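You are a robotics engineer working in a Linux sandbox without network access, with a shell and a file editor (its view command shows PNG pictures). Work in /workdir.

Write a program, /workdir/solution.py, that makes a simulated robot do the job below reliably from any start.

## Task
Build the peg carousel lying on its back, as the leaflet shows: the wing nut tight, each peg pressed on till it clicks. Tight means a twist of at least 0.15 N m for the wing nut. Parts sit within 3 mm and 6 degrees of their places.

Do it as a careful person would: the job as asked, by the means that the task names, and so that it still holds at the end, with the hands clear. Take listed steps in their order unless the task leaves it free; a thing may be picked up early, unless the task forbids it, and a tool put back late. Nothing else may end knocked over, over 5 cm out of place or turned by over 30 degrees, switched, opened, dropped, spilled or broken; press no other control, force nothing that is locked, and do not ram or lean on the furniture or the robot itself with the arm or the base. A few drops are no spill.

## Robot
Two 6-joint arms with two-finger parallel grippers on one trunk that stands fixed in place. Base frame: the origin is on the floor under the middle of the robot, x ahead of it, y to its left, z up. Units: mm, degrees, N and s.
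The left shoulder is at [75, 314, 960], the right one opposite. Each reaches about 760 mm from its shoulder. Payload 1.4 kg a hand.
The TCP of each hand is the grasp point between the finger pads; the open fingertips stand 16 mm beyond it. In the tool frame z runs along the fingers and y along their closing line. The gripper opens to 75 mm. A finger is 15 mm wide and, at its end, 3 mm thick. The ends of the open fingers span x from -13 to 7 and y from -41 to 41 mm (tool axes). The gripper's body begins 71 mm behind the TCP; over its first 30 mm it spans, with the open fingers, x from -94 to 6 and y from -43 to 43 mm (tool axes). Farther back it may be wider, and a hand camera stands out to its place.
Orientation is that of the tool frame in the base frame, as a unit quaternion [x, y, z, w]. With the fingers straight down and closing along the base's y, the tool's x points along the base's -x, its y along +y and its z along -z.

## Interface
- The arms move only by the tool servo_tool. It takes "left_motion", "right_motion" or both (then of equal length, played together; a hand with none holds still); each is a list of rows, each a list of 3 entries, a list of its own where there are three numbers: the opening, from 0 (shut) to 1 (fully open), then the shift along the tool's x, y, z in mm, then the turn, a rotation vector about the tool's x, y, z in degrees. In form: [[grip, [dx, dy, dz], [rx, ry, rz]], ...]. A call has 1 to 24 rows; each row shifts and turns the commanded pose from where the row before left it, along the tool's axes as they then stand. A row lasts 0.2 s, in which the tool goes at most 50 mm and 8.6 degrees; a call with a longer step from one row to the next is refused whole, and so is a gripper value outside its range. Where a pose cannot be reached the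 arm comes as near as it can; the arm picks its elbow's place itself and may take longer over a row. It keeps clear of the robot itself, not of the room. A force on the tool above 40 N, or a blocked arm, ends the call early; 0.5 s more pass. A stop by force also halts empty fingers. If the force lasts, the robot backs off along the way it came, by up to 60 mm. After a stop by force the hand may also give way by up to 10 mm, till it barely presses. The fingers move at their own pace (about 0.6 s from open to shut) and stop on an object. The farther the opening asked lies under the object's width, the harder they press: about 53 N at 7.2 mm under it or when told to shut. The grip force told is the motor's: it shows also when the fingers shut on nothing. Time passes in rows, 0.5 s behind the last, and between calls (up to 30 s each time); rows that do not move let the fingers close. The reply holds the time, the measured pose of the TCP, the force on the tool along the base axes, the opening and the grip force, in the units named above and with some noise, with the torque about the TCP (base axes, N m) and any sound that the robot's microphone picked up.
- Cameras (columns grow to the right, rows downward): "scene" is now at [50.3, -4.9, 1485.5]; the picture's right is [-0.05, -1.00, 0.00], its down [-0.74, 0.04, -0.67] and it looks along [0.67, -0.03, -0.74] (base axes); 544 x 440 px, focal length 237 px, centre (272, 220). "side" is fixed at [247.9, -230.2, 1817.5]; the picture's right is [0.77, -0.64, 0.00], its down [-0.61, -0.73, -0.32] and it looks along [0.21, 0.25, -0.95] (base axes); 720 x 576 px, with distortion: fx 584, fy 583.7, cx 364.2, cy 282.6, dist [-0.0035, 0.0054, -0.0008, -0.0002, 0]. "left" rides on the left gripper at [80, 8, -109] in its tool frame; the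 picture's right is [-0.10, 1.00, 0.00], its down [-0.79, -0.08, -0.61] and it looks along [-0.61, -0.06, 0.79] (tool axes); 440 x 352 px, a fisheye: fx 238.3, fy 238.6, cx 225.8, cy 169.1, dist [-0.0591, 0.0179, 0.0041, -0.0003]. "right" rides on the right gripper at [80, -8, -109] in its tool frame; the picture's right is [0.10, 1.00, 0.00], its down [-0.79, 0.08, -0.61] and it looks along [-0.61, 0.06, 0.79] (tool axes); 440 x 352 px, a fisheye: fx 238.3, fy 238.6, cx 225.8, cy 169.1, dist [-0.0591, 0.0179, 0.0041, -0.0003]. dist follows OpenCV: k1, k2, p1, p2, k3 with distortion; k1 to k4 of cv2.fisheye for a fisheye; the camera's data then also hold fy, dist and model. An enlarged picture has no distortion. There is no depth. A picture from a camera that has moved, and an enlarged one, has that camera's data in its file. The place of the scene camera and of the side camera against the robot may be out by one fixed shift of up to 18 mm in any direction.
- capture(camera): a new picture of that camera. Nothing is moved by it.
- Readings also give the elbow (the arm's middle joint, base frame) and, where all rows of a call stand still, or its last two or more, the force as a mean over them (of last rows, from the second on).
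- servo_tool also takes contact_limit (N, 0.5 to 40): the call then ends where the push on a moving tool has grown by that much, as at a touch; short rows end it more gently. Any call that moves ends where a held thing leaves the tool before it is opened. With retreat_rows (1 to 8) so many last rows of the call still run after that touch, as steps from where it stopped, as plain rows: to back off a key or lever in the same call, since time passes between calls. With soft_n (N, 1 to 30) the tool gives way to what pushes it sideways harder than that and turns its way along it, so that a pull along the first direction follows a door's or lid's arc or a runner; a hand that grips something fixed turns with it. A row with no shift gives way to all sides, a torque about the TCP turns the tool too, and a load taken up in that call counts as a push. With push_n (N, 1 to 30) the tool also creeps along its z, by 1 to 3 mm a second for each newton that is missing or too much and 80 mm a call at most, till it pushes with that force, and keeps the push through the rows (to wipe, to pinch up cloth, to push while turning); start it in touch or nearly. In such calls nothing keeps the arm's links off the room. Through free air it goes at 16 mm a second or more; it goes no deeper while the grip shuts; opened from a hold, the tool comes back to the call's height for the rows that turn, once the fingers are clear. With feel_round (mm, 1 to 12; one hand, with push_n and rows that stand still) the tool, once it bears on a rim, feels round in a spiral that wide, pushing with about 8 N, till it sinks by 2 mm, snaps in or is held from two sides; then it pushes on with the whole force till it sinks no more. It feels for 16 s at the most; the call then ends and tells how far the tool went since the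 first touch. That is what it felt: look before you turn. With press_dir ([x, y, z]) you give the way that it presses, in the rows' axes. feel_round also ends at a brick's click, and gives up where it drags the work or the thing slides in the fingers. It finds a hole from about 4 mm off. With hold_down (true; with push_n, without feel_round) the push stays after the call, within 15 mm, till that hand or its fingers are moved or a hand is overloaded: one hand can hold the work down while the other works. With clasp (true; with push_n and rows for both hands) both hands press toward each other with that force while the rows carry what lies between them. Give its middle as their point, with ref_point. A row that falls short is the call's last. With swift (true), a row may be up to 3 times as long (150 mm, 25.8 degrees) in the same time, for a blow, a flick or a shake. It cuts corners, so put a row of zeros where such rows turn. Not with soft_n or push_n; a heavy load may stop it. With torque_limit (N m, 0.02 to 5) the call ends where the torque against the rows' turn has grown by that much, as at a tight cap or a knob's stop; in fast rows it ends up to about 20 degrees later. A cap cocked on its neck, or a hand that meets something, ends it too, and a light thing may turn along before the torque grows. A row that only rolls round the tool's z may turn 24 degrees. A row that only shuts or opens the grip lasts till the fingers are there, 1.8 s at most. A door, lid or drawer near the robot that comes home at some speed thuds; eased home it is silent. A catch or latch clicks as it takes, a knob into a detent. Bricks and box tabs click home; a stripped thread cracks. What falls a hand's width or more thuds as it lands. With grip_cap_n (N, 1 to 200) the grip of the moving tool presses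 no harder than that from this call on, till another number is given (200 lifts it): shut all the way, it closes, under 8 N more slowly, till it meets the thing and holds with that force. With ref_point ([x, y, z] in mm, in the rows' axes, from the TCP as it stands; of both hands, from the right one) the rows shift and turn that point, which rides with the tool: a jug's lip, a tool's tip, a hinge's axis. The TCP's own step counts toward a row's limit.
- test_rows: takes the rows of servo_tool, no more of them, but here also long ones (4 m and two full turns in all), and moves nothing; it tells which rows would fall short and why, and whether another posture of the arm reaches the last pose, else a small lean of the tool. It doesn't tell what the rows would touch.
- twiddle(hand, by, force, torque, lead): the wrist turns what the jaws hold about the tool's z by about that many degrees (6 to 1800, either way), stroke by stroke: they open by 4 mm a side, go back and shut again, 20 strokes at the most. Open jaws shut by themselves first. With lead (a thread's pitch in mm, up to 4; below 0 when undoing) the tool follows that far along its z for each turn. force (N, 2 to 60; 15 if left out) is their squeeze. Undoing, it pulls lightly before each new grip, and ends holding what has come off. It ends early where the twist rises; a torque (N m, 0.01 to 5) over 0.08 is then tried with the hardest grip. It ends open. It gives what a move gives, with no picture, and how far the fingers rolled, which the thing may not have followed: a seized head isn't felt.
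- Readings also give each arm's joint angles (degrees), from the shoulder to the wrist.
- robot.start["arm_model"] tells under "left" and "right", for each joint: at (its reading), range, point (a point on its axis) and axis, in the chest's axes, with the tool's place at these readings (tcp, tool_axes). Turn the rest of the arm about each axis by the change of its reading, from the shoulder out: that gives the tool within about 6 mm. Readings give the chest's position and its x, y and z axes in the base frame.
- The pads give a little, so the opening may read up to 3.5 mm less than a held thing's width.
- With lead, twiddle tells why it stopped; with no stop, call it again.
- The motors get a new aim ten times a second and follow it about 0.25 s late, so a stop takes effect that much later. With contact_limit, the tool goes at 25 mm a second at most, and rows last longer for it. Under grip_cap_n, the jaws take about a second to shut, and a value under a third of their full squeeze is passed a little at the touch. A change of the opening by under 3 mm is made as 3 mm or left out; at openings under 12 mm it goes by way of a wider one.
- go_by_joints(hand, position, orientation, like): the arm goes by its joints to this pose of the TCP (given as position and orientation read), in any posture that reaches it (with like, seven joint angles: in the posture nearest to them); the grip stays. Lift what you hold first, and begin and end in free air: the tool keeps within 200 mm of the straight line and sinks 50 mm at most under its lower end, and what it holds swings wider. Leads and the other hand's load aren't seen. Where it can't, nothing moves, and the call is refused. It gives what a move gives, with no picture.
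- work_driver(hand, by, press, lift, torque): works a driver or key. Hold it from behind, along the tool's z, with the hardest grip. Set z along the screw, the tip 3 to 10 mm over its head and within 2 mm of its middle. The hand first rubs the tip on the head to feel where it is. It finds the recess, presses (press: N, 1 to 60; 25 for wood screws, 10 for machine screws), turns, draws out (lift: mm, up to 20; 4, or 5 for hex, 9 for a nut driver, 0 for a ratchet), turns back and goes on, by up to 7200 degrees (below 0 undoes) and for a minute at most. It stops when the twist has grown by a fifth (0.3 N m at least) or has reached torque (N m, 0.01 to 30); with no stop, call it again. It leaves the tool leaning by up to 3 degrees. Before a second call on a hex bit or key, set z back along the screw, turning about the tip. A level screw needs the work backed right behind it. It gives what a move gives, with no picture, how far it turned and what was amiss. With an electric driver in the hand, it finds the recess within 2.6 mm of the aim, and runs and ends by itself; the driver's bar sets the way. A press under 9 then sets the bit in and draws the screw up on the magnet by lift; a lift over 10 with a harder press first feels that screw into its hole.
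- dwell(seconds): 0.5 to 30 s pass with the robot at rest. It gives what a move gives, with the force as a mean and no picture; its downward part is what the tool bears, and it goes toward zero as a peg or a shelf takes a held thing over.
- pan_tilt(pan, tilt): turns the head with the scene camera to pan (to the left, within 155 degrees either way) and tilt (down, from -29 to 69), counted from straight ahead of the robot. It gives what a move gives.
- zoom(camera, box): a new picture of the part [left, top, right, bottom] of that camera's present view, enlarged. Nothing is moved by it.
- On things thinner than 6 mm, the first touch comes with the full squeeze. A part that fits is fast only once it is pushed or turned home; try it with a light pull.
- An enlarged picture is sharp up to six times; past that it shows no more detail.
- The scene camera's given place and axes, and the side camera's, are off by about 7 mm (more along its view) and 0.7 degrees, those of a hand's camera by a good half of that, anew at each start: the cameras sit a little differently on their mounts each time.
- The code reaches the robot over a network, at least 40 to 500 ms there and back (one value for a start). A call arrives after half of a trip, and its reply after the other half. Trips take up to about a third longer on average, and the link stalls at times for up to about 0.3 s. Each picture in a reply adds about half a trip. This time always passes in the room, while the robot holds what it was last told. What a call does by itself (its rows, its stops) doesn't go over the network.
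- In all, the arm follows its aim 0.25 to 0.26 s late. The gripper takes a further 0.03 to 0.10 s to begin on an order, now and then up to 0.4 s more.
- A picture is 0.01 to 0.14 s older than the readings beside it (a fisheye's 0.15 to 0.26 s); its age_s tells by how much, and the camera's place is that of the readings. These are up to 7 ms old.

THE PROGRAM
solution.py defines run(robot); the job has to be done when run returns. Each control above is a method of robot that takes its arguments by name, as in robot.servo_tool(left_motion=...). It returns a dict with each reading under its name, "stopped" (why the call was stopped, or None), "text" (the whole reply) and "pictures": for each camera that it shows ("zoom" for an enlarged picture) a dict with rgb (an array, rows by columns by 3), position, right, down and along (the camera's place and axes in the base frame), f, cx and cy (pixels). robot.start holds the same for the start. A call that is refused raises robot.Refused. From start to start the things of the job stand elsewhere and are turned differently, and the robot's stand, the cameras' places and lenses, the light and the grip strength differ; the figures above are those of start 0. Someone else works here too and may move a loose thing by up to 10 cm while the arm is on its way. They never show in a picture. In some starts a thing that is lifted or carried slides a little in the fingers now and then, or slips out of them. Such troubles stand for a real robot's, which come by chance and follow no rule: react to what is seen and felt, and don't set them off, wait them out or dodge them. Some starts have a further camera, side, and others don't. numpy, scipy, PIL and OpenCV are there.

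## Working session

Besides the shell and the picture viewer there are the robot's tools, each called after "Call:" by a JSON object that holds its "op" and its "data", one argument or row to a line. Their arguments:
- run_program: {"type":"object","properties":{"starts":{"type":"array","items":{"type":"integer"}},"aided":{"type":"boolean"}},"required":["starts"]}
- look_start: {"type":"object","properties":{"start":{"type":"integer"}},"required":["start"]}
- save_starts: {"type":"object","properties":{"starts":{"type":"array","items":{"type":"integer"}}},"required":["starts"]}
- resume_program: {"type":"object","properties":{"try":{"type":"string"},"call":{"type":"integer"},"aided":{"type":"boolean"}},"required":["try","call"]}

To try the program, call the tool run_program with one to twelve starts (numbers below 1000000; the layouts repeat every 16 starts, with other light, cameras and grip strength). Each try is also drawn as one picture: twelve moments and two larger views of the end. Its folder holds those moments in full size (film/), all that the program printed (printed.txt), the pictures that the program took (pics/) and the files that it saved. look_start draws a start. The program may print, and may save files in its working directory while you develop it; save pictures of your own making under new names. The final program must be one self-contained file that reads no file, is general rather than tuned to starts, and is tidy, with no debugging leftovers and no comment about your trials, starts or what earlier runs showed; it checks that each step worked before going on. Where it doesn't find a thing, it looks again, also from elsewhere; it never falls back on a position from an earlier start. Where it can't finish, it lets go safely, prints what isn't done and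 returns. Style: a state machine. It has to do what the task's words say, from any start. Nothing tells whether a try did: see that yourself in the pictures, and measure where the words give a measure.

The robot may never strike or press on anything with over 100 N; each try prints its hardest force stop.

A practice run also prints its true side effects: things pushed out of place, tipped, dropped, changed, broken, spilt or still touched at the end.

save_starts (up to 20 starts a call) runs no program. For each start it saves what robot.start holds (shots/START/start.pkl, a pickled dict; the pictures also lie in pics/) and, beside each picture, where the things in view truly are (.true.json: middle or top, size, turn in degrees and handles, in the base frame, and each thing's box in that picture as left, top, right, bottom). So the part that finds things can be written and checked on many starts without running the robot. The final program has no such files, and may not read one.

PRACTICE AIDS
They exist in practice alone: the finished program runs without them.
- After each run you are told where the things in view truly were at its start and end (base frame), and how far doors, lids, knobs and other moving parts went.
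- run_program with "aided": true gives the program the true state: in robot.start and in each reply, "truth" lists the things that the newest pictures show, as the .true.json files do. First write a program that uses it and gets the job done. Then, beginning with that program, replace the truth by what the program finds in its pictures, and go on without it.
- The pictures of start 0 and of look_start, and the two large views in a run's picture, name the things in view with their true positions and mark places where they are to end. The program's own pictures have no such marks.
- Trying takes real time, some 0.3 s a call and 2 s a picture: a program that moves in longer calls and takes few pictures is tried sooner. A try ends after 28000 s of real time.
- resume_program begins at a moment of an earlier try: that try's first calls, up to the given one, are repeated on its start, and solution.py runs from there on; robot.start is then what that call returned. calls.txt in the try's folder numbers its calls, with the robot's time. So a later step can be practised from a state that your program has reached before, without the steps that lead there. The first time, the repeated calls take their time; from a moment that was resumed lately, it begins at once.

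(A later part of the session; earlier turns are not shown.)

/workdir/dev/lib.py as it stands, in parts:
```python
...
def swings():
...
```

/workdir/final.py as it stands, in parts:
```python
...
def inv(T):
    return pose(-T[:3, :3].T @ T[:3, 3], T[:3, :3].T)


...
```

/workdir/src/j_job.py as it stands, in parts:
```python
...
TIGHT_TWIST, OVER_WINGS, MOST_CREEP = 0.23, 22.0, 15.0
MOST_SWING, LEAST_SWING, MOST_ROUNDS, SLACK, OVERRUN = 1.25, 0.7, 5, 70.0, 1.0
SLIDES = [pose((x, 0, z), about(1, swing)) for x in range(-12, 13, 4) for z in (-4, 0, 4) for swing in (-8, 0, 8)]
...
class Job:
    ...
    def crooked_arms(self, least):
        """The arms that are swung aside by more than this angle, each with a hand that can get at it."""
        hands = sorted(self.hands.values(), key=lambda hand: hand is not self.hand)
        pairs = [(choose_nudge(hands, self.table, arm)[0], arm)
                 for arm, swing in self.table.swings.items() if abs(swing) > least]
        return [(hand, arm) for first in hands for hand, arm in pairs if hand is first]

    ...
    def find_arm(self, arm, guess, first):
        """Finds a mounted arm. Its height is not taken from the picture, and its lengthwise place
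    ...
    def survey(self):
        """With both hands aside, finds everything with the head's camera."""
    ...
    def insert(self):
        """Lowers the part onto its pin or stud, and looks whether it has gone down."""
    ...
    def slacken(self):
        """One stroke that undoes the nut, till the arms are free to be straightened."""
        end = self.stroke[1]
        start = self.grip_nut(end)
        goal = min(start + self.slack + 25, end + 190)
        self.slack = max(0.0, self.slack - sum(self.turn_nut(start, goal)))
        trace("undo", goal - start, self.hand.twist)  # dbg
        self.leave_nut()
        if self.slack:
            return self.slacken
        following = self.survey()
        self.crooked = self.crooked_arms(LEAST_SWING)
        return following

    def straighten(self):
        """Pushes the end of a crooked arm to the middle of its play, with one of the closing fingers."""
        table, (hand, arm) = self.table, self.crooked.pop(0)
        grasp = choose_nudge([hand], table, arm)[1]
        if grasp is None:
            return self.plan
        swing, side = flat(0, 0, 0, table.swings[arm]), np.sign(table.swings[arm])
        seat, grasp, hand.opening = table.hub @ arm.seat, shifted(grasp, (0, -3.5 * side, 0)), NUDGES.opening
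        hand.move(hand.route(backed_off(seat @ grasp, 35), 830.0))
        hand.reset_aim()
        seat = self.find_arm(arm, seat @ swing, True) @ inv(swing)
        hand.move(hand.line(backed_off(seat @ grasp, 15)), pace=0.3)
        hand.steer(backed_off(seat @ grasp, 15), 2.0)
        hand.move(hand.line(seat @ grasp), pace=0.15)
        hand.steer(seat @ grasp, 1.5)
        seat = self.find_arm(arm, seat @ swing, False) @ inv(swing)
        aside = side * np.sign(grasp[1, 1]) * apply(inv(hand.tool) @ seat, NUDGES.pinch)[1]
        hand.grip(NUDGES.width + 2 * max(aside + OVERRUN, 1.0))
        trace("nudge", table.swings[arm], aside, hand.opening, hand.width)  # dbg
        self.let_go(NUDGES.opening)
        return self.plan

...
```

View /workdir/v/a.png

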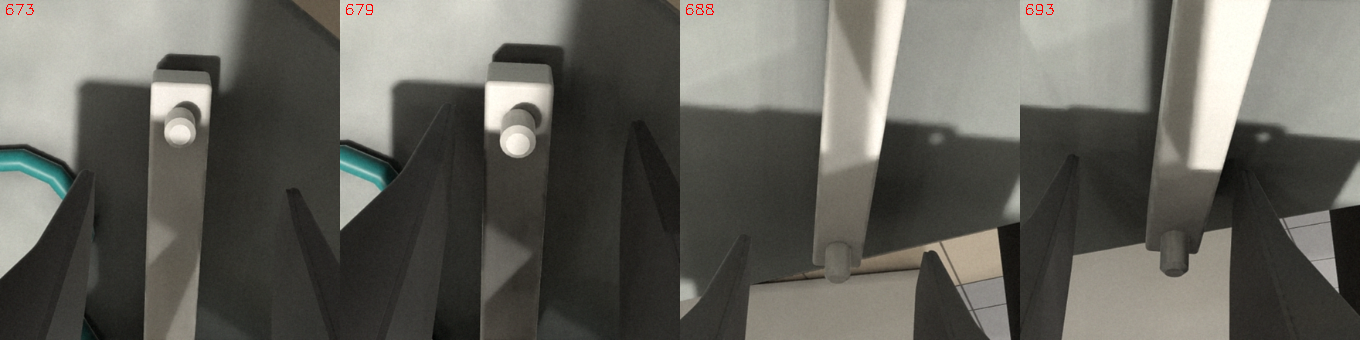

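```bash
cd /workdir && python - <<'E'
import sys; sys.path.insert(0,'tools'); from ed import *
f='src/j_job.py'
sub(f,'seat = self.find_arm(arm, seat @ swing, False) @ inv(swing)','seat = self.find_arm(arm, seat @ swing, True) @ inv(swing)')
sub(f,'MOST_SWING, LEAST_SWING, MOST_ROUNDS, SLACK, OVERRUN = 1.25, 0.7, 5, 70.0, 1.0','MOST_SWING, LEAST_SWING, DRAG_SWING = 1.05, 0.65, 0.35\nMOST_ROUNDS, SLACK, OVERRUN = 5, 70.0, 1.0')
sub(f,'''        """One stroke that undoes the nut, till the arms are free to be straightened."""
        end = self.stroke[1]
''','''        """One stroke that undoes the nut, till the arms are free to be straightened.

        Tightening will drag the hub round a little under them, which is added to their swings."""
        table, end = self.table, self.stroke[1]
''')
sub(f,'''        following = self.survey()
        self.crooked = self.crooked_arms(LEAST_SWING)
''','''        following = self.survey()
        table.swings = {arm: swing + DRAG_SWING for arm, swing in table.swings.items()}
        self.crooked = self.crooked_arms(LEAST_SWING)
''')
E
python tools/build.py && cp final.py solution.py && python -c "import solution; print('ok')" && cp final.py final_053.py && cp -r src src_bak053
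```

```text
/workdir/final.py 2000 lines; long: []
undefined []
unused [] attrs []
ok
```

Call:
{"op": "run_program", "data": {
  "starts": [175,176,177,178,179,180,181,182,183,184,187,188]
}}

```text
start 175: the program ran to its end; ended at 1784 s after 1028 calls; force stops 0; side effects: none; picture: runs/053_start175/film.png
truly, at the start (base frame, mm): carousel hub middle [474.0, -80.0, 761.0], turned -160.0 degrees; carousel arm middle [354.0, 178.0, 758.0], turned -92.0 degrees; carousel arm middle [397.0, 177.0, 758.0], turned -92.0 degrees; carousel arm middle [440.0, 175.0, 758.0], turned -92.0 degrees; carousel arm middle [483.0, 174.0, 758.0], turned -92.0 degrees; carousel arm middle [526.0, 173.0, 758.0], turned -92.0 degrees; carousel arm middle [569.0, 172.0, 758.0], turned -92.0 degrees; locking disc middle [550.0, -320.0, 749.0], turned -90.0 degrees; swivel peg middle [390.0, -295.0, 781.0], turned -90.0 degrees; swivel peg middle [390.0, -370.0, 781.0], turned -90.0 degrees; swivel peg middle [390.0, -445.0, 781.0], turned -90.0 degrees; swivel peg middle [460.0, -295.0, 781.0], turned -90.0 degrees; swivel peg middle [460.0, -370.0, 781.0], turned -90.0 degrees; swivel peg middle [460.0, -445.0, 781.0], turned -90.0 degrees; wing nut middle [550.0, -425.0, 755.0], turned -90.0 degrees; peg tray middle [475.0, -370.0, 746.0], turned -90.0 degrees
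truly, at the end (base frame, mm): carousel hub middle [380.0, -82.0, 761.0], turned 44.0 degrees; carousel arm middle [423.0, -175.0, 754.0], turned -76.0 degrees; carousel arm middle [339.0, -90.0, 754.0], turned 164.0 degrees; carousel arm middle [389.0, -42.0, 754.0], turned 103.0 degrees; carousel arm middle [455.0, -60.0, 754.0], turned 44.0 degrees; carousel arm middle [472.0, -127.0, 754.0], turned -16.0 degrees; carousel arm middle [356.0, -157.0, 754.0], turned -135.0 degrees; locking disc middle [406.0, -109.0, 763.0], turned -7.0 degrees; swivel peg middle [378.0, 4.0, 795.0], turned -76.0 degrees; swivel peg middle [434.0, -221.0, 795.0], turned 105.0 degrees; swivel peg middle [294.0, -77.0, 795.0], turned -16.0 degrees; swivel peg middle [517.0, -140.0, 795.0], turned 164.0 degrees; swivel peg middle [489.0, -28.0, 795.0], turned 44.0 degrees; swivel peg middle [323.0, -190.0, 795.0], turned 45.0 degrees; wing nut middle [406.0, -109.0, 779.0], turned -115.0 degrees; peg tray middle [474.0, -370.0, 746.0], turned -90.0 degrees
The carousel is built.

start 176: the program ran to its end; ended at 1866 s after 1014 calls; force stops 0; side effects: none; picture: runs/053_start176/film.png
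truly, at the start (base frame, mm): carousel hub middle [474.0, 116.0, 761.0], turned 79.0 degrees; carousel arm middle [414.0, 337.0, 758.0], turned -95.0 degrees; carousel arm middle [457.0, 334.0, 758.0], turned -95.0 degrees; carousel arm middle [500.0, 330.0, 758.0], turned -95.0 degrees; carousel arm middle [543.0, 326.0, 758.0], turned -95.0 degrees; carousel arm middle [586.0, 323.0, 758.0], turned -95.0 degrees; carousel arm middle [629.0, 319.0, 758.0], turned -95.0 degrees; locking disc middle [623.0, -159.0, 749.0], turned -91.0 degrees; swivel peg middle [463.0, -133.0, 781.0], turned -91.0 degrees; swivel peg middle [462.0, -208.0, 781.0], turned -91.0 degrees; swivel peg middle [462.0, -283.0, 781.0], turned -91.0 degrees; swivel peg middle [533.0, -133.0, 781.0], turned -91.0 degrees; swivel peg middle [532.0, -208.0, 781.0], turned -91.0 degrees; swivel peg middle [532.0, -283.0, 781.0], turned -91.0 degrees; wing nut middle [622.0, -264.0, 755.0], turned -91.0 degrees; arm tray middle [521.0, 328.0, 746.0], turned -95.0 degrees
truly, at the end (base frame, mm): carousel hub middle [396.0, 49.0, 761.0], turned 111.0 degrees; carousel arm middle [499.0, 53.0, 754.0], turned -8.0 degrees; carousel arm middle [387.0, 8.0, 754.0], turned -128.0 degrees; carousel arm middle [405.0, 127.0, 754.0], turned 111.0 degrees; carousel arm middle [361.0, 72.0, 754.0], turned 172.0 degrees; carousel arm middle [474.0, 117.0, 754.0], turned 52.0 degrees; carousel arm middle [456.0, -2.0, 754.0], turned -68.0 degrees; locking disc middle [430.0, 62.0, 763.0], turned 65.0 degrees; swivel peg middle [545.0, 46.0, 795.0], turned -9.0 degrees; swivel peg middle [503.0, 154.0, 795.0], turned 52.0 degrees; swivel peg middle [315.0, 78.0, 795.0], turned -7.0 degrees; swivel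 peg middle [473.0, -45.0, 795.0], turned -67.0 degrees; swivel peg middle [389.0, 171.0, 795.0], turned 111.0 degrees; swivel peg middle [358.0, -28.0, 795.0], turned 52.0 degrees; wing nut middle [431.0, 63.0, 779.0], turned -54.0 degrees; arm tray middle [521.0, 328.0, 746.0], turned -95.0 degrees
The carousel is built.

start 177: the program ran to its end; ended at 1624 s after 987 calls; force stops 0; side effects: none; picture: runs/053_start177/film.png
truly, at the start (base frame, mm): carousel hub middle [491.0, -51.0, 761.0], turned -141.0 degrees; carousel arm middle [372.0, 279.0, 758.0], turned -100.0 degrees; carousel arm middle [414.0, 272.0, 758.0], turned -100.0 degrees; carousel arm middle [456.0, 264.0, 758.0], turned -100.0 degrees; carousel arm middle [499.0, 257.0, 758.0], turned -100.0 degrees; carousel arm middle [541.0, 250.0, 758.0], turned -100.0 degrees; carousel arm middle [583.0, 243.0, 758.0], turned -100.0 degrees; locking disc middle [550.0, -270.0, 749.0], turned -90.0 degrees; swivel peg middle [390.0, -245.0, 781.0], turned -90.0 degrees; swivel peg middle [390.0, -320.0, 781.0], turned -90.0 degrees; swivel peg middle [390.0, -395.0, 781.0], turned -90.0 degrees; swivel peg middle [460.0, -245.0, 781.0], turned -90.0 degrees; swivel peg middle [460.0, -320.0, 781.0], turned -90.0 degrees; swivel peg middle [460.0, -395.0, 781.0], turned -90.0 degrees; wing nut middle [550.0, -375.0, 755.0], turned -90.0 degrees; peg tray middle [475.0, -320.0, 746.0], turned -90.0 degrees
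truly, at the end (base frame, mm): carousel hub middle [389.0, 6.0, 761.0], turned 35.0 degrees; carousel arm middle [417.0, -93.0, 754.0], turned -85.0 degrees; carousel arm middle [405.0, 45.0, 754.0], turned 95.0 degrees; carousel arm middle [348.0, 5.0, 754.0], turned 155.0 degrees; carousel arm middle [467.0, 15.0, 754.0], turned 34.0 degrees; carousel arm middle [473.0, -54.0, 754.0], turned -25.0 degrees; carousel arm middle [354.0, -64.0, 754.0], turned -146.0 degrees; locking disc middle [411.0, -24.0, 763.0], turned 23.0 degrees; swivel peg middle [306.0, 25.0, 795.0], turned 155.0 degrees; swivel peg middle [506.0, 42.0, 795.0], turned -146.0 degrees; swivel peg middle [421.0, -139.0, 795.0], turned 95.0 degrees; swivel peg middle [401.0, 91.0, 795.0], turned 95.0 degrees; swivel peg middle [315.0, -90.0, 795.0], turned 35.0 degrees; swivel peg middle [515.0, -74.0, 795.0], turned -25.0 degrees; wing nut middle [410.0, -24.0, 779.0], turned 26.0 degrees; peg tray middle [472.0, -320.0, 746.0], turned -90.0 degrees
The carousel is built.

start 178: the program ran to its end; ended at 2115 s after 1171 calls; force stops 0; side effects: none; picture: runs/053_start178/film.png
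truly, at the start (base frame, mm): carousel hub middle [490.0, -85.0, 761.0], turned -25.0 degrees; carousel arm middle [366.0, 189.0, 758.0], turned -82.0 degrees; carousel arm middle [409.0, 195.0, 758.0], turned -82.0 degrees; carousel arm middle [451.0, 201.0, 758.0], turned -82.0 degrees; carousel arm middle [494.0, 207.0, 758.0], turned -82.0 degrees; carousel arm middle [536.0, 213.0, 758.0], turned -82.0 degrees; carousel arm middle [579.0, 219.0, 758.0], turned -82.0 degrees; locking disc middle [553.0, -370.0, 749.0], turned -91.0 degrees; swivel peg middle [394.0, -340.0, 781.0], turned -91.0 degrees; swivel peg middle [392.0, -415.0, 781.0], turned -91.0 degrees; swivel peg middle [390.0, -490.0, 781.0], turned -91.0 degrees; swivel peg middle [464.0, -342.0, 781.0], turned -91.0 degrees; swivel peg middle [462.0, -417.0, 781.0], turned -91.0 degrees; swivel peg middle [460.0, -492.0, 781.0], turned -91.0 degrees; wing nut middle [550.0, -474.0, 755.0], turned -91.0 degrees; peg tray middle [477.0, -418.0, 746.0], turned -91.0 degrees
truly, at the end (base frame, mm): carousel hub middle [390.0, -85.0, 761.0], turned 43.0 degrees; carousel arm middle [431.0, -179.0, 754.0], turned -77.0 degrees; carousel arm middle [349.0, -91.0, 754.0], turned 163.0 degrees; carousel arm middle [400.0, -44.0, 754.0], turned 103.0 degrees; carousel arm middle [465.0, -64.0, 754.0], turned 44.0 degrees; carousel arm middle [481.0, -132.0, 754.0], turned -18.0 degrees; carousel arm middle [364.0, -159.0, 754.0], turned -137.0 degrees; locking disc middle [415.0, -112.0, 763.0], turned 19.0 degrees; swivel peg middle [389.0, 2.0, 795.0], turned -77.0 degrees; swivel peg middle [441.0, -225.0, 795.0], turned -76.0 degrees; swivel peg middle [304.0, -77.0, 795.0], turned -16.0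 degrees; swivel peg middle [526.0, -146.0, 795.0], turned 163.0 degrees; swivel peg middle [499.0, -31.0, 795.0], turned 43.0 degrees; swivel peg middle [330.0, -190.0, 795.0], turned 43.0 degrees; wing nut middle [415.0, -111.0, 779.0], turned -118.0 degrees; peg tray middle [476.0, -417.0, 746.0], turned -91.0 degrees
fetch: a part is not where it was seen before
The carousel is built.

start 179: the program ran to its end; ended at 2135 s after 1083 calls; force stops 0; side effects: none; picture: runs/053_start179/film.png
truly, at the start (base frame, mm): carousel hub middle [525.0, 50.0, 761.0], turned 180.0 degrees; carousel arm middle [417.0, 357.0, 758.0], turned -88.0 degrees; carousel arm middle [460.0, 358.0, 758.0], turned -88.0 degrees; carousel arm middle [503.0, 360.0, 758.0], turned -88.0 degrees; carousel arm middle [546.0, 362.0, 758.0], turned -88.0 degrees; carousel arm middle [589.0, 364.0, 758.0], turned -88.0 degrees; carousel arm middle [632.0, 365.0, 758.0], turned -88.0 degrees; locking disc middle [588.0, -211.0, 749.0], turned -89.0 degrees; swivel peg middle [427.0, -189.0, 781.0], turned -89.0 degrees; swivel peg middle [429.0, -264.0, 781.0], turned -89.0 degrees; swivel peg middle [430.0, -339.0, 781.0], turned -89.0 degrees; swivel peg middle [497.0, -188.0, 781.0], turned -89.0 degrees; swivel peg middle [499.0, -263.0, 781.0], turned -89.0 degrees; swivel peg middle [500.0, -338.0, 781.0], turned -89.0 degrees; wing nut middle [590.0, -316.0, 755.0], turned -89.0 degrees; peg tray middle [514.0, -262.0, 746.0], turned -89.0 degrees
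truly, at the end (base frame, mm): carousel hub middle [467.0, 38.0, 761.0], turned -52.0 degrees; carousel arm middle [482.0, -39.0, 754.0], turned -52.0 degrees; carousel arm middle [464.0, 79.0, 754.0], turned 68.0 degrees; carousel arm middle [370.0, 5.0, 754.0], turned -172.0 degrees; carousel arm middle [413.0, -50.0, 754.0], turned -111.0 degrees; carousel arm middle [507.0, 25.0, 754.0], turned 8.0 degrees; carousel arm middle [396.0, 69.0, 754.0], turned 128.0 degrees; locking disc middle [438.0, 15.0, 763.0], turned -92.0 degrees; swivel peg middle [324.0, -2.0, 795.0], turned 9.0 degrees; swivel peg middle [553.0, 31.0, 795.0], turned -170.0 degrees; swivel peg middle [396.0, -93.0, 795.0], turned -109.0 degrees; swivel peg middle [367.0, 106.0, 795.0], turned 128.0 degrees; swivel peg middle [482.0, 122.0, 795.0], turned 68.0 degrees; swivel peg middle [511.0, -76.0, 795.0], turned -50.0 degrees; wing nut middle [439.0, 15.0, 779.0], turned 150.0 degrees; arm tray middle [525.0, 361.0, 746.0], turned -88.0 degrees
fetch: a part is not where it was seen before
The carousel is built.

start 180: the program ran to its end; ended at 824 s after 538 calls; force stops 0; side effects: none; picture: runs/053_start180/film.png
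truly, at the start (base frame, mm): carousel hub middle [621.0, -77.0, 761.0], turned -98.0 degrees; carousel arm middle [417.0, 230.0, 758.0], turned -90.0 degrees; carousel arm middle [460.0, 230.0, 758.0], turned -90.0 degrees; carousel arm middle [503.0, 230.0, 758.0], turned -90.0 degrees; carousel arm middle [546.0, 230.0, 758.0], turned -90.0 degrees; carousel arm middle [589.0, 230.0, 758.0], turned -90.0 degrees; carousel arm middle [632.0, 230.0, 758.0], turned -90.0 degrees; locking disc middle [600.0, -320.0, 749.0], turned -90.0 degrees; swivel peg middle [440.0, -295.0, 781.0], turned -90.0 degrees; swivel peg middle [440.0, -370.0, 781.0], turned -90.0 degrees; swivel peg middle [440.0, -445.0, 781.0], turned -90.0 degrees; swivel peg middle [510.0, -295.0, 781.0], turned -90.0 degrees; swivel peg middle [510.0, -370.0, 781.0], turned -90.0 degrees; swivel peg middle [510.0, -445.0, 781.0], turned -90.0 degrees; wing nut middle [600.0, -425.0, 755.0], turned -90.0 degrees; arm tray middle [525.0, 230.0, 746.0], turned -90.0 degrees
truly, at the end (base frame, mm): carousel hub middle [422.0, -11.0, 761.0], turned 31.0 degrees; carousel arm middle [502.0, -76.0, 754.0], turned -29.0 degrees; carousel arm middle [380.0, -10.0, 754.0], turned 153.0 degrees; carousel arm middle [440.0, 27.0, 754.0], turned 90.0 degrees; carousel arm middle [501.0, -8.0, 754.0], turned 29.0 degrees; carousel arm middle [445.0, -112.0, 754.0], turned -86.0 degrees; carousel arm middle [565.0, 226.0, 751.0], turned -85.0 degrees; locking disc middle [600.0, -320.0, 749.0], turned -90.0 degrees; swivel peg middle [440.0, -295.0, 781.0], turned -90.0 degrees; swivel peg middle [440.0, -370.0, 781.0], turned -90.0 degrees; swivel peg middle [440.0, -445.0, 781.0], turned -90.0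 degrees; swivel peg middle [510.0, -295.0, 781.0], turned -90.0 degrees; swivel peg middle [510.0, -370.0, 781.0], turned -90.0 degrees; swivel peg middle [510.0, -445.0, 781.0], turned -90.0 degrees; wing nut middle [600.0, -425.0, 755.0], turned -90.0 degrees; peg tray middle [525.0, -370.0, 746.0], turned -90.0 degrees
shift_hub: a part is not where it was seen before
fetch: the fingers have missed the arm
fetch: a part is not where it was seen before
align: the arm will not line up
fetch: the fingers have missed the arm
rearrange: no arm is to be had
fetch: the fingers have missed the arm
Not done: arm, disc, wing nut, peg, peg, peg, peg, peg, peg, tightening the wing nut

start 181: the program ran to its end; ended at 1821 s after 1067 calls; force stops 0; side effects: none; picture: runs/053_start181/film.png
truly, at the start (base frame, mm): carousel hub middle [524.0, -21.0, 761.0], turned -149.0 degrees; carousel arm middle [417.0, 246.0, 758.0], turned -87.0 degrees; carousel arm middle [460.0, 248.0, 758.0], turned -87.0 degrees; carousel arm middle [503.0, 250.0, 758.0], turned -87.0 degrees; carousel arm middle [546.0, 252.0, 758.0], turned -87.0 degrees; carousel arm middle [589.0, 255.0, 758.0], turned -87.0 degrees; carousel arm middle [632.0, 257.0, 758.0], turned -87.0 degrees; locking disc middle [620.0, -278.0, 749.0], turned -97.0 degrees; swivel peg middle [465.0, -232.0, 781.0], turned -97.0 degrees; swivel peg middle [455.0, -307.0, 781.0], turned -97.0 degrees; swivel peg middle [446.0, -381.0, 781.0], turned -97.0 degrees; swivel peg middle [534.0, -241.0, 781.0], turned -97.0 degrees; swivel peg middle [525.0, -316.0, 781.0], turned -97.0 degrees; swivel peg middle [515.0, -390.0, 781.0], turned -97.0 degrees; wing nut middle [607.0, -382.0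, 755.0], turned -97.0 degrees; arm tray middle [525.0, 252.0, 746.0], turned -87.0 degrees
truly, at the end (base frame, mm): carousel hub middle [463.0, 9.0, 761.0], turned 1.0 degrees; carousel arm middle [500.0, -88.0, 754.0], turned -59.0 degrees; carousel arm middle [428.0, 31.0, 754.0], turned 122.0 degrees; carousel arm middle [497.0, 33.0, 754.0], turned 61.0 degrees; carousel arm middle [533.0, -27.0, 754.0], turned 0.0 degrees; carousel arm middle [431.0, -89.0, 754.0], turned -118.0 degrees; carousel arm middle [395.0, -30.0, 754.0], turned -178.0 degrees; locking disc middle [464.0, -28.0, 763.0], turned 31.0 degrees; swivel peg middle [403.0, 70.0, 795.0], turned 122.0 degrees; swivel peg middle [580.0, -27.0, 795.0], turned -179.0 degrees; swivel peg middle [408.0, -131.0, 795.0], turned 62.0 degrees; swivel peg middle [348.0, -31.0, 795.0], turned -178.0 degrees; swivel peg middle [520.0, 74.0, 795.0], turned 61.0 degrees; swivel peg middle [524.0, -128.0, 795.0], turned -58.0 degrees; wing nut middle [464.0, -28.0, 779.0], turned -7.0 degrees; peg tray middle [538.0, -317.0, 746.0], turned -97.0 degrees
The carousel is built.

start 182: the program ran to its end; ended at 1594 s after 1039 calls; force stops 0; side effects: none; picture: runs/053_start182/film.png
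truly, at the start (base frame, mm): carousel hub middle [584.0, -132.0, 761.0], turned -67.0 degrees; carousel arm middle [415.0, 192.0, 758.0], turned -89.0 degrees; carousel arm middle [458.0, 193.0, 758.0], turned -89.0 degrees; carousel arm middle [501.0, 193.0, 758.0], turned -89.0 degrees; carousel arm middle [544.0, 194.0, 758.0], turned -89.0 degrees; carousel arm middle [587.0, 194.0, 758.0], turned -89.0 degrees; carousel arm middle [630.0, 195.0, 758.0], turned -89.0 degrees; locking disc middle [576.0, -353.0, 749.0], turned -85.0 degrees; swivel peg middle [414.0, -342.0, 781.0], turned -85.0 degrees; swivel peg middle [421.0, -417.0, 781.0], turned -85.0 degrees; swivel peg middle [427.0, -491.0, 781.0], turned -85.0 degrees; swivel peg middle [484.0, -336.0, 781.0], turned -85.0 degrees; swivel peg middle [491.0, -410.0, 781.0], turned -85.0 degrees; swivel peg middle [497.0, -485.0, 781.0], turned -85.0 degrees; wing nut middle [585.0, -457.0, 755.0], turned -85.0 degrees; peg tray middle [506.0, -409.0, 746.0], turned -85.0 degrees
truly, at the end (base frame, mm): carousel hub middle [494.0, -86.0, 761.0], turned -57.0 degrees; carousel arm middle [394.0, -110.0, 754.0], turned -177.0 degrees; carousel arm middle [494.0, -45.0, 754.0], turned 63.0 degrees; carousel arm middle [533.0, -102.0, 754.0], turned 4.0 degrees; carousel arm middle [502.0, -164.0, 754.0], turned -56.0 degrees; carousel arm middle [433.0, -168.0, 754.0], turned -115.0 degrees; carousel arm middle [425.0, -49.0, 754.0], turned 124.0 degrees; locking disc middle [463.0, -106.0, 763.0], turned 57.0 degrees; swivel peg middle [413.0, -211.0, 795.0], turned -115.0 degrees; swivel peg middle [347.0, -113.0, 795.0], turned 4.0 degrees; swivel peg middle [399.0, -10.0, 795.0], turned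 -57.0 degrees; swivel peg middle [515.0, -3.0, 795.0], turned 63.0 degrees; swivel peg middle [579.0, -99.0, 795.0], turned 4.0 degrees; swivel peg middle [528.0, -203.0, 795.0], turned -56.0 degrees; wing nut middle [463.0, -106.0, 779.0], turned 143.0 degrees; peg tray middle [505.0, -409.0, 746.0], turned -85.0 degrees
shift_hub: a part is not where it was seen before
The carousel is built.

start 183: the program ran to its end; ended at 1514 s after 972 calls; force stops 0; side effects: none; picture: runs/053_start183/film.png
truly, at the start (base frame, mm): carousel hub middle [427.0, -163.0, 761.0], turned 138.0 degrees; carousel arm middle [271.0, 167.0, 758.0], turned -97.0 degrees; carousel arm middle [314.0, 162.0, 758.0], turned -97.0 degrees; carousel arm middle [357.0, 157.0, 758.0], turned -97.0 degrees; carousel arm middle [400.0, 152.0, 758.0], turned -97.0 degrees; carousel arm middle [442.0, 146.0, 758.0], turned -97.0 degrees; carousel arm middle [485.0, 141.0, 758.0], turned -97.0 degrees; locking disc middle [450.0, -370.0, 749.0], turned -90.0 degrees; swivel peg middle [290.0, -345.0, 781.0], turned -90.0 degrees; swivel peg middle [290.0, -420.0, 781.0], turned -90.0 degrees; swivel peg middle [290.0, -495.0, 781.0], turned -90.0 degrees; swivel peg middle [360.0, -345.0, 781.0], turned -90.0 degrees; swivel peg middle [360.0, -420.0, 781.0], turned -90.0 degrees; swivel peg middle [360.0, -495.0, 781.0], turned -90.0 degrees; wing nut middle [450.0, -475.0, 755.0], turned -90.0 degrees; arm tray middle [378.0, 154.0, 746.0], turned -97.0 degrees
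truly, at the end (base frame, mm): carousel hub middle [318.0, -116.0, 761.0], turned 61.0 degrees; carousel arm middle [386.0, -194.0, 754.0], turned -59.0 degrees; carousel arm middle [383.0, -73.0, 754.0], turned 62.0 degrees; carousel arm middle [281.0, -136.0, 754.0], turned -178.0 degrees; carousel arm middle [314.0, -75.0, 754.0], turned 121.0 degrees; carousel arm middle [419.0, -133.0, 754.0], turned 1.0 degrees; carousel arm middle [316.0, -195.0, 754.0], turned -119.0 degrees; locking disc middle [350.0, -135.0, 763.0], turned 122.0 degrees; swivel peg middle [405.0, -32.0, 795.0], turned -118.0 degrees; swivel peg middle [410.0, -234.0, 795.0], turned -57.0 degrees; swivel peg middle [290.0, -35.0, 795.0], turned 121.0 degrees; swivel peg middle [465.0, -132.0, 795.0], turned 1.0 degrees; swivel peg middle [293.0, -235.0, 795.0], turned 62.0 degrees; swivel peg middle [234.0, -137.0, 795.0], turned 2.0 degrees; wing nut middle [350.0, -134.0, 779.0], turned -98.0 degrees; peg tray middle [374.0, -419.0, 746.0], turned -90.0 degrees
The carousel is built.

start 184: the program ran to its end; ended at 1893 s after 1132 calls; force stops 0; side effects: none; picture: runs/053_start184/film.png
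truly, at the start (base frame, mm): carousel hub middle [422.0, 72.0, 761.0], turned 85.0 degrees; carousel arm middle [318.0, 397.0, 758.0], turned -98.0 degrees; carousel arm middle [361.0, 391.0, 758.0], turned -98.0 degrees; carousel arm middle [403.0, 385.0, 758.0], turned -98.0 degrees; carousel arm middle [446.0, 378.0, 758.0], turned -98.0 degrees; carousel arm middle [488.0, 372.0, 758.0], turned -98.0 degrees; carousel arm middle [531.0, 366.0, 758.0], turned -98.0 degrees; locking disc middle [493.0, -170.0, 749.0], turned -93.0 degrees; swivel peg middle [335.0, -138.0, 781.0], turned -93.0 degrees; swivel peg middle [331.0, -213.0, 781.0], turned -93.0 degrees; swivel peg middle [328.0, -288.0, 781.0], turned -93.0 degrees; swivel peg middle [405.0, -141.0, 781.0], turned -93.0 degrees; swivel peg middle [401.0, -216.0, 781.0], turned -93.0 degrees; swivel peg middle [398.0, -291.0, 781.0], turned -93.0 degrees; wing nut middle [489.0, -275.0, 755.0], turned -93.0 degrees; peg tray middle [416.0, -217.0, 746.0], turned -93.0 degrees
truly, at the end (base frame, mm): carousel hub middle [346.0, 36.0, 761.0], turned 143.0 degrees; carousel arm middle [424.0, 25.0, 754.0], turned -37.0 degrees; carousel arm middle [377.0, 134.0, 754.0], turned 83.0 degrees; carousel arm middle [313.0, 108.0, 754.0], turned 142.0 degrees; carousel arm middle [305.0, 39.0, 754.0], turned -158.0 degrees; carousel arm middle [360.0, -3.0, 754.0], turned -97.0 degrees; carousel arm middle [432.0, 94.0, 754.0], turned 24.0 degrees; locking disc middle [369.0, 66.0, 763.0], turned 118.0 degrees; swivel peg middle [382.0, 181.0, 795.0], turned -96.0 degrees; swivel peg middle [262.0, 21.0, 795.0], turned -156.0 degrees; swivel peg middle [354.0, -49.0, 795.0], turned -97.0 degrees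; swivel peg middle [475.0, 113.0, 795.0], turned 25.0 degrees; swivel peg middle [276.0, 137.0, 795.0], turned 142.0 degrees; swivel peg middle [461.0, -3.0, 795.0], turned 143.0 degrees; wing nut middle [369.0, 66.0, 779.0], turned -13.0 degrees; arm tray middle [424.0, 382.0, 746.0], turned -98.0 degrees
The carousel is built.

start 187: the program ran to its end; ended at 1889 s after 1089 calls; force stops 0; side effects: none; picture: runs/053_start187/film.png
truly, at the start (base frame, mm): carousel hub middle [499.0, -86.0, 761.0], turned 128.0 degrees; carousel arm middle [417.0, 227.0, 758.0], turned -96.0 degrees; carousel arm middle [460.0, 222.0, 758.0], turned -96.0 degrees; carousel arm middle [492.0, 205.0, 758.0], turned 82.0 degrees; carousel arm middle [546.0, 213.0, 758.0], turned -96.0 degrees; carousel arm middle [588.0, 208.0, 758.0], turned -96.0 degrees; carousel arm middle [631.0, 204.0, 758.0], turned -96.0 degrees; locking disc middle [592.0, -306.0, 749.0], turned -90.0 degrees; swivel peg middle [432.0, -282.0, 781.0], turned -90.0 degrees; swivel peg middle [432.0, -357.0, 781.0], turned -90.0 degrees; swivel peg middle [433.0, -432.0, 781.0], turned -90.0 degrees; swivel peg middle [502.0, -281.0, 781.0], turned -90.0 degrees; swivel peg middle [502.0, -356.0, 781.0], turned -90.0 degrees; swivel peg middle [503.0, -431.0, 781.0], turned -90.0 degrees; wing nut middle [593.0, -411.0, 755.0], turned -90.0 degrees; peg tray middle [517.0, -356.0, 746.0], turned -90.0 degrees
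truly, at the end (base frame, mm): carousel hub middle [459.0, -104.0, 761.0], turned -177.0 degrees; carousel arm middle [488.0, -6.0, 754.0], turned 64.0 degrees; carousel arm middle [426.0, -129.0, 754.0], turned -117.0 degrees; carousel arm middle [388.0, -71.0, 754.0], turned -177.0 degrees; carousel arm middle [495.0, -125.0, 754.0], turned -57.0 degrees; carousel arm middle [419.0, -9.0, 754.0], turned 123.0 degrees; carousel arm middle [526.0, -64.0, 754.0], turned 3.0 degrees; locking disc middle [457.0, -67.0, 763.0], turned 178.0 degrees; swivel peg middle [394.0, 30.0, 795.0], turned 123.0 degrees; swivel peg middle [341.0, -74.0, 795.0], turned 4.0 degrees; swivel peg middle [404.0, -171.0, 795.0], turned -116.0 degrees; swivel peg middle [572.0, -61.0, 795.0], turned -177.0 degrees; swivel peg middle [509.0, 36.0, 795.0], turned -117.0 degrees; swivel peg middle [520.0, -164.0, 795.0], turned -56.0 degrees; wing nut middle [457.0, -68.0, 779.0], turned 20.0 degrees; peg tray middle [516.0, -356.0, 746.0], turned -90.0 degrees
fetch: a part is not where it was seen before
The carousel is built.

start 188: the program ran to its end; ended at 1847 s after 1016 calls; force stops 0; side effects: none; picture: runs/053_start188/film.png
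truly, at the start (base frame, mm): carousel hub middle [529.0, -46.0, 761.0], turned -88.0 degrees; carousel arm middle [412.0, 195.0, 758.0], turned -58.0 degrees; carousel arm middle [448.0, 218.0, 758.0], turned -58.0 degrees; carousel arm middle [485.0, 240.0, 758.0], turned -58.0 degrees; carousel arm middle [522.0, 263.0, 758.0], turned -58.0 degrees; carousel arm middle [558.0, 285.0, 758.0], turned -58.0 degrees; carousel arm middle [595.0, 308.0, 758.0], turned -58.0 degrees; locking disc middle [573.0, -269.0, 749.0], turned -96.0 degrees; swivel peg middle [417.0, -228.0, 781.0], turned -96.0 degrees; swivel peg middle [409.0, -303.0, 781.0], turned -96.0 degrees; swivel peg middle [401.0, -377.0, 781.0], turned -96.0 degrees; swivel peg middle [486.0, -235.0, 781.0], turned -96.0 degrees; swivel peg middle [479.0, -310.0, 781.0], turned -96.0 degrees; swivel peg middle [471.0, -384.0, 781.0], turned -96.0 degrees; wing nut middle [562.0, -374.0, 755.0], turned -96.0 degrees; peg tray middle [494.0, -311.0, 746.0], turned -96.0 degrees
truly, at the end (base frame, mm): carousel hub middle [436.0, -12.0, 761.0], turned -45.0 degrees; carousel arm middle [458.0, -88.0, 754.0], turned -46.0 degrees; carousel arm middle [429.0, 28.0, 754.0], turned 74.0 degrees; carousel arm middle [477.0, -21.0, 754.0], turned 14.0 degrees; carousel arm middle [391.0, -105.0, 754.0], turned -107.0 degrees; carousel arm middle [343.0, -55.0, 754.0], turned -166.0 degrees; carousel arm middle [362.0, 12.0, 754.0], turned 134.0 degrees; locking disc middle [409.0, -38.0, 763.0], turned -65.0 degrees; swivel peg middle [442.0, 73.0, 795.0], turned 73.0 degrees; swivel peg middle [329.0, 45.0, 795.0], turned 134.0 degrees; swivel peg middle [523.0, -10.0, 795.0], turned 14.0 degrees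; swivel peg middle [298.0, -66.0, 795.0], turned -165.0 degrees; swivel peg middle [377.0, -149.0, 795.0], turned 74.0 degrees; swivel peg middle [491.0, -121.0, 795.0], turned 135.0 degrees; wing nut middle [410.0, -38.0, 779.0], turned 153.0 degrees; peg tray middle [492.0, -311.0, 746.0], turned -96.0 degrees
The carousel is built.
```

```bash
cd /workdir; cat runs/053_start180/printed.txt | tail -12; grep pan_tilt runs/053_start180/calls.txt | tr '\n' ';'; ls runs/053_start180/pics | grep png | tr '\n' ' ' | sed 's/.png//g; s/_zoom//g'; cat runs/053_start180/pics/018_zoom.json 2>/dev/null | cut -c1-300
```

```text
shift_hub: a part is not where it was seen before
fetch: the fingers have missed the arm
fetch: a part is not where it was seen before
align: the arm will not line up
fetch: the fingers have missed the arm
rearrange: no arm is to be had
fetch: the fingers have missed the arm
Not done: arm, disc, wing nut, peg, peg, peg, peg, peg, peg, tightening the wing nut
5 10.9 s pan_tilt;24 44.3 s pan_tilt;296 443.5 s pan_tilt;336 516.8 s pan_tilt;462 705.9 s pan_tilt;493 753.0 s pan_tilt;508 778.8 s pan_tilt;000_left 000_right 000_scene 000_side 002 005 007_scene 008 009 010 011 012 017 018 022 023 029_scene 030 031 032 033 034 039 040 044 062 067 071 083 084 085 097 098 102 103 108 113 115 127 128 129 135 136 140 141 145 146 150 154 156 164 165 166 174 175 179 180 183 184 186 190 191 194 195 198 199 203 207 210 219 220 221 230 231 235 236 240 248 249 252 262 269 270 273 276 287 288 289 302 303 305 306 309 310 315 318 320 335_scene 336 337 338 339 340 344 345 348 359 366 367 370 371 372 377_scene 378 379 380 381 382 386 387 390 392 407 408 409 421 422 438 439 451 452 465 466 474 475 481 482 508_scene 509 510 511 512 513 517 518 521 524 525 540_scene 541 542 543 544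 545 549 550 555_scene 556 557 558 559 560 564 565 568 571 572 {"position": [449.2, -153.4, 973.4], "right": [-0.5752, 0.8171, -0.0384], "down": [0.3686, 0.3009, 0.8796], "along": [0.7303, 0.4917, -0.4742], "f": 978.2, "cx": 204.3, "cy": 709.2, "age_s": 0.229}
```

View /workdir/runs/053_start180/film.png

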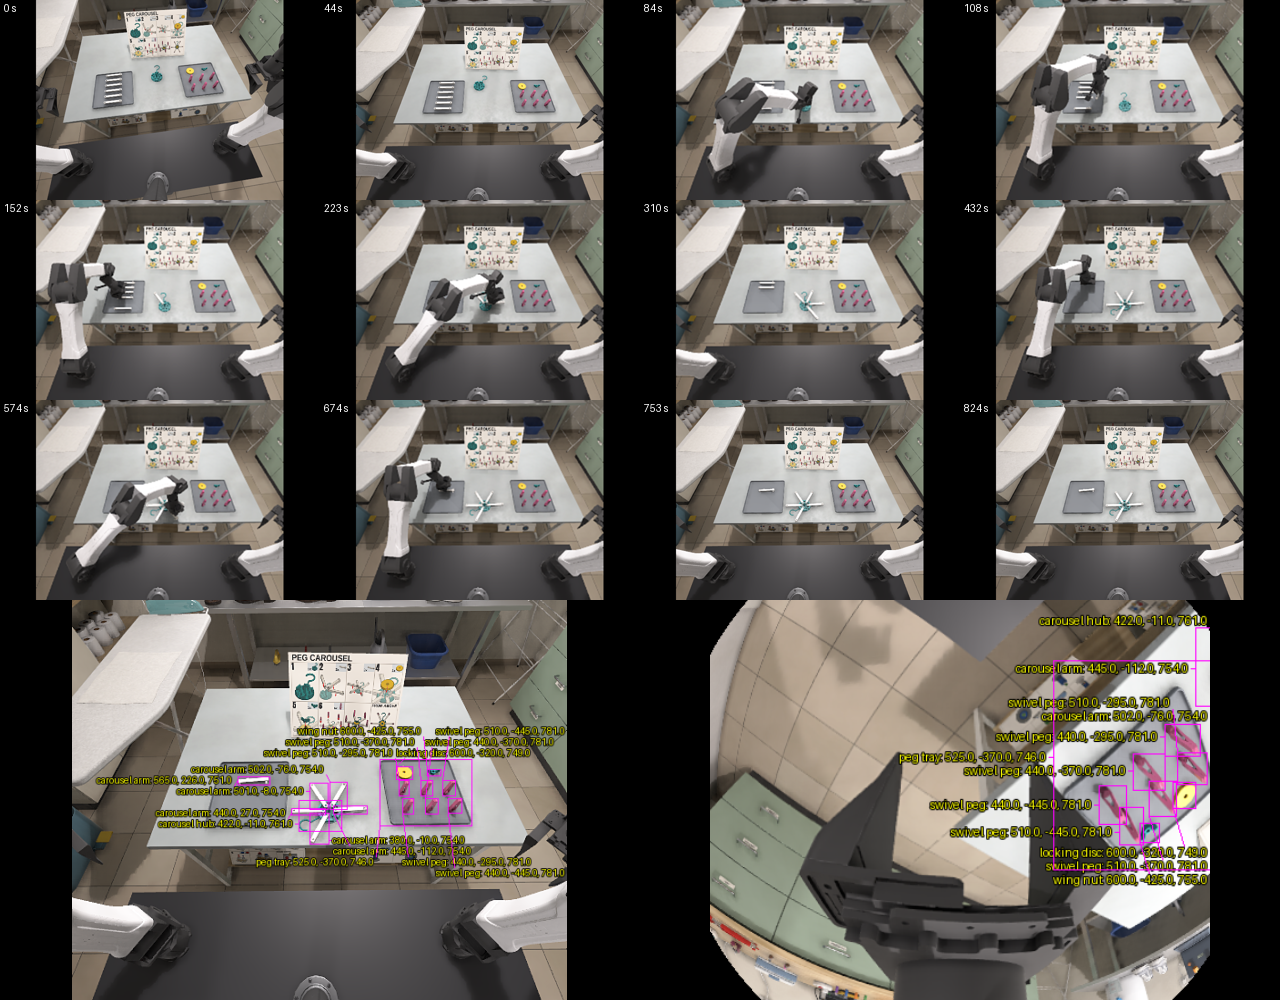

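```bash
cd /workdir && python - <<'E'
import glob,cv2,numpy as np
ims=[]
for n in (302,305,306,309,310,315,318,320,338,345,348,359):
    im=cv2.imread(f'runs/053_start180/pics/{n:03d}_zoom.png'); s=min(380/im.shape[1],300/im.shape[0]); im=cv2.resize(im,None,fx=s,fy=s); o=np.zeros((300,380,3),np.uint8); o[:im.shape[0],:im.shape[1]]=im; cv2.putText(o,str(n),(4,14),0,0.5,(0,0,255),1); ims.append(o)
cv2.imwrite('v/a.png',np.vstack([np.hstack(ims[i:i+4]) for i in range(0,len(ims),4)]))
E
awk '$1>=262 && $1<=297 {printf "%s:%s:%s ",$1,$2,substr($4,1,4)}' runs/053_start180/calls.txt
```

```text
262:396.7:serv 263:397.9:serv 264:399.1:serv 265:400.3:serv 266:400.4:zoom 267:400.6:zoom 268:402.2:serv 269:402.3:zoom 270:405.1:zoom 271:407.0:serv 272:408.8:serv 273:408.9:zoom 274:409.1:zoom 275:410.1:serv 276:411.3:serv 277:413.0:serv 278:413.1:zoom 279:418.1:serv 280:419.0:go_b 281:419.1:zoom 282:420.7:serv 283:420.8:zoom 284:422.3:serv 285:423.6:serv 286:425.2:serv 287:426.4:serv 288:427.6:serv 289:428.8:serv 290:429.6:serv 291:430.6:serv 292:431.8:serv 293:433.8:serv 294:439.2:serv 295:442.4:serv 296:443.5:pan_ 297:443.6:capt 
```

View /workdir/v/a.png

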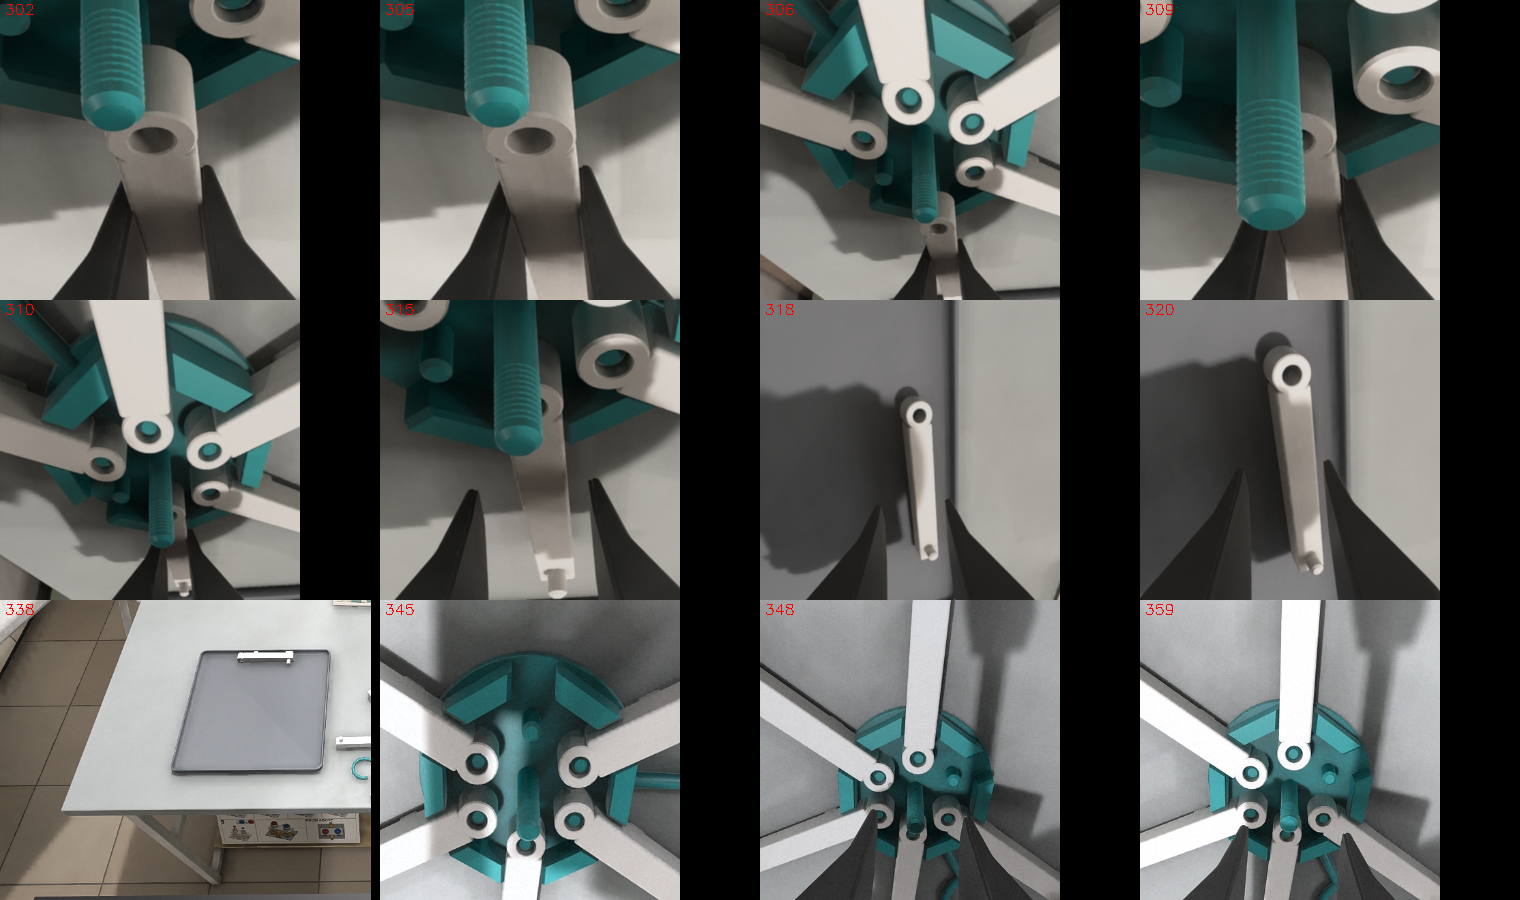

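```bash
cd /workdir && ls && cmp solution.py final_053.py && wc -l src/*.py && ls runs | tail -15
```

```text
__pycache__
dev
final.py
final_046.py
final_052.py
final_053.py
pics
runs
shots
solution.py
src
src_bak032
src_bak033
src_bak034
src_bak037
src_bak039
src_bak040
src_bak044
src_bak046
src_bak052
src_bak053
start0
tools
v
   102 src/a_head.py
   123 src/b_shapes.py
    76 src/c_parts.py
   230 src/d_view.py
    64 src/e_kin.py
   223 src/f_hand.py
   155 src/g_find.py
   300 src/h_plan.py
   116 src/i_table.py
   652 src/j_job.py
  2041 total
052_start172
052_start173
052_start174
053_start175
053_start176
053_start177
053_start178
053_start179
053_start180
053_start181
053_start182
053_start183
053_start184
053_start187
053_start188
```

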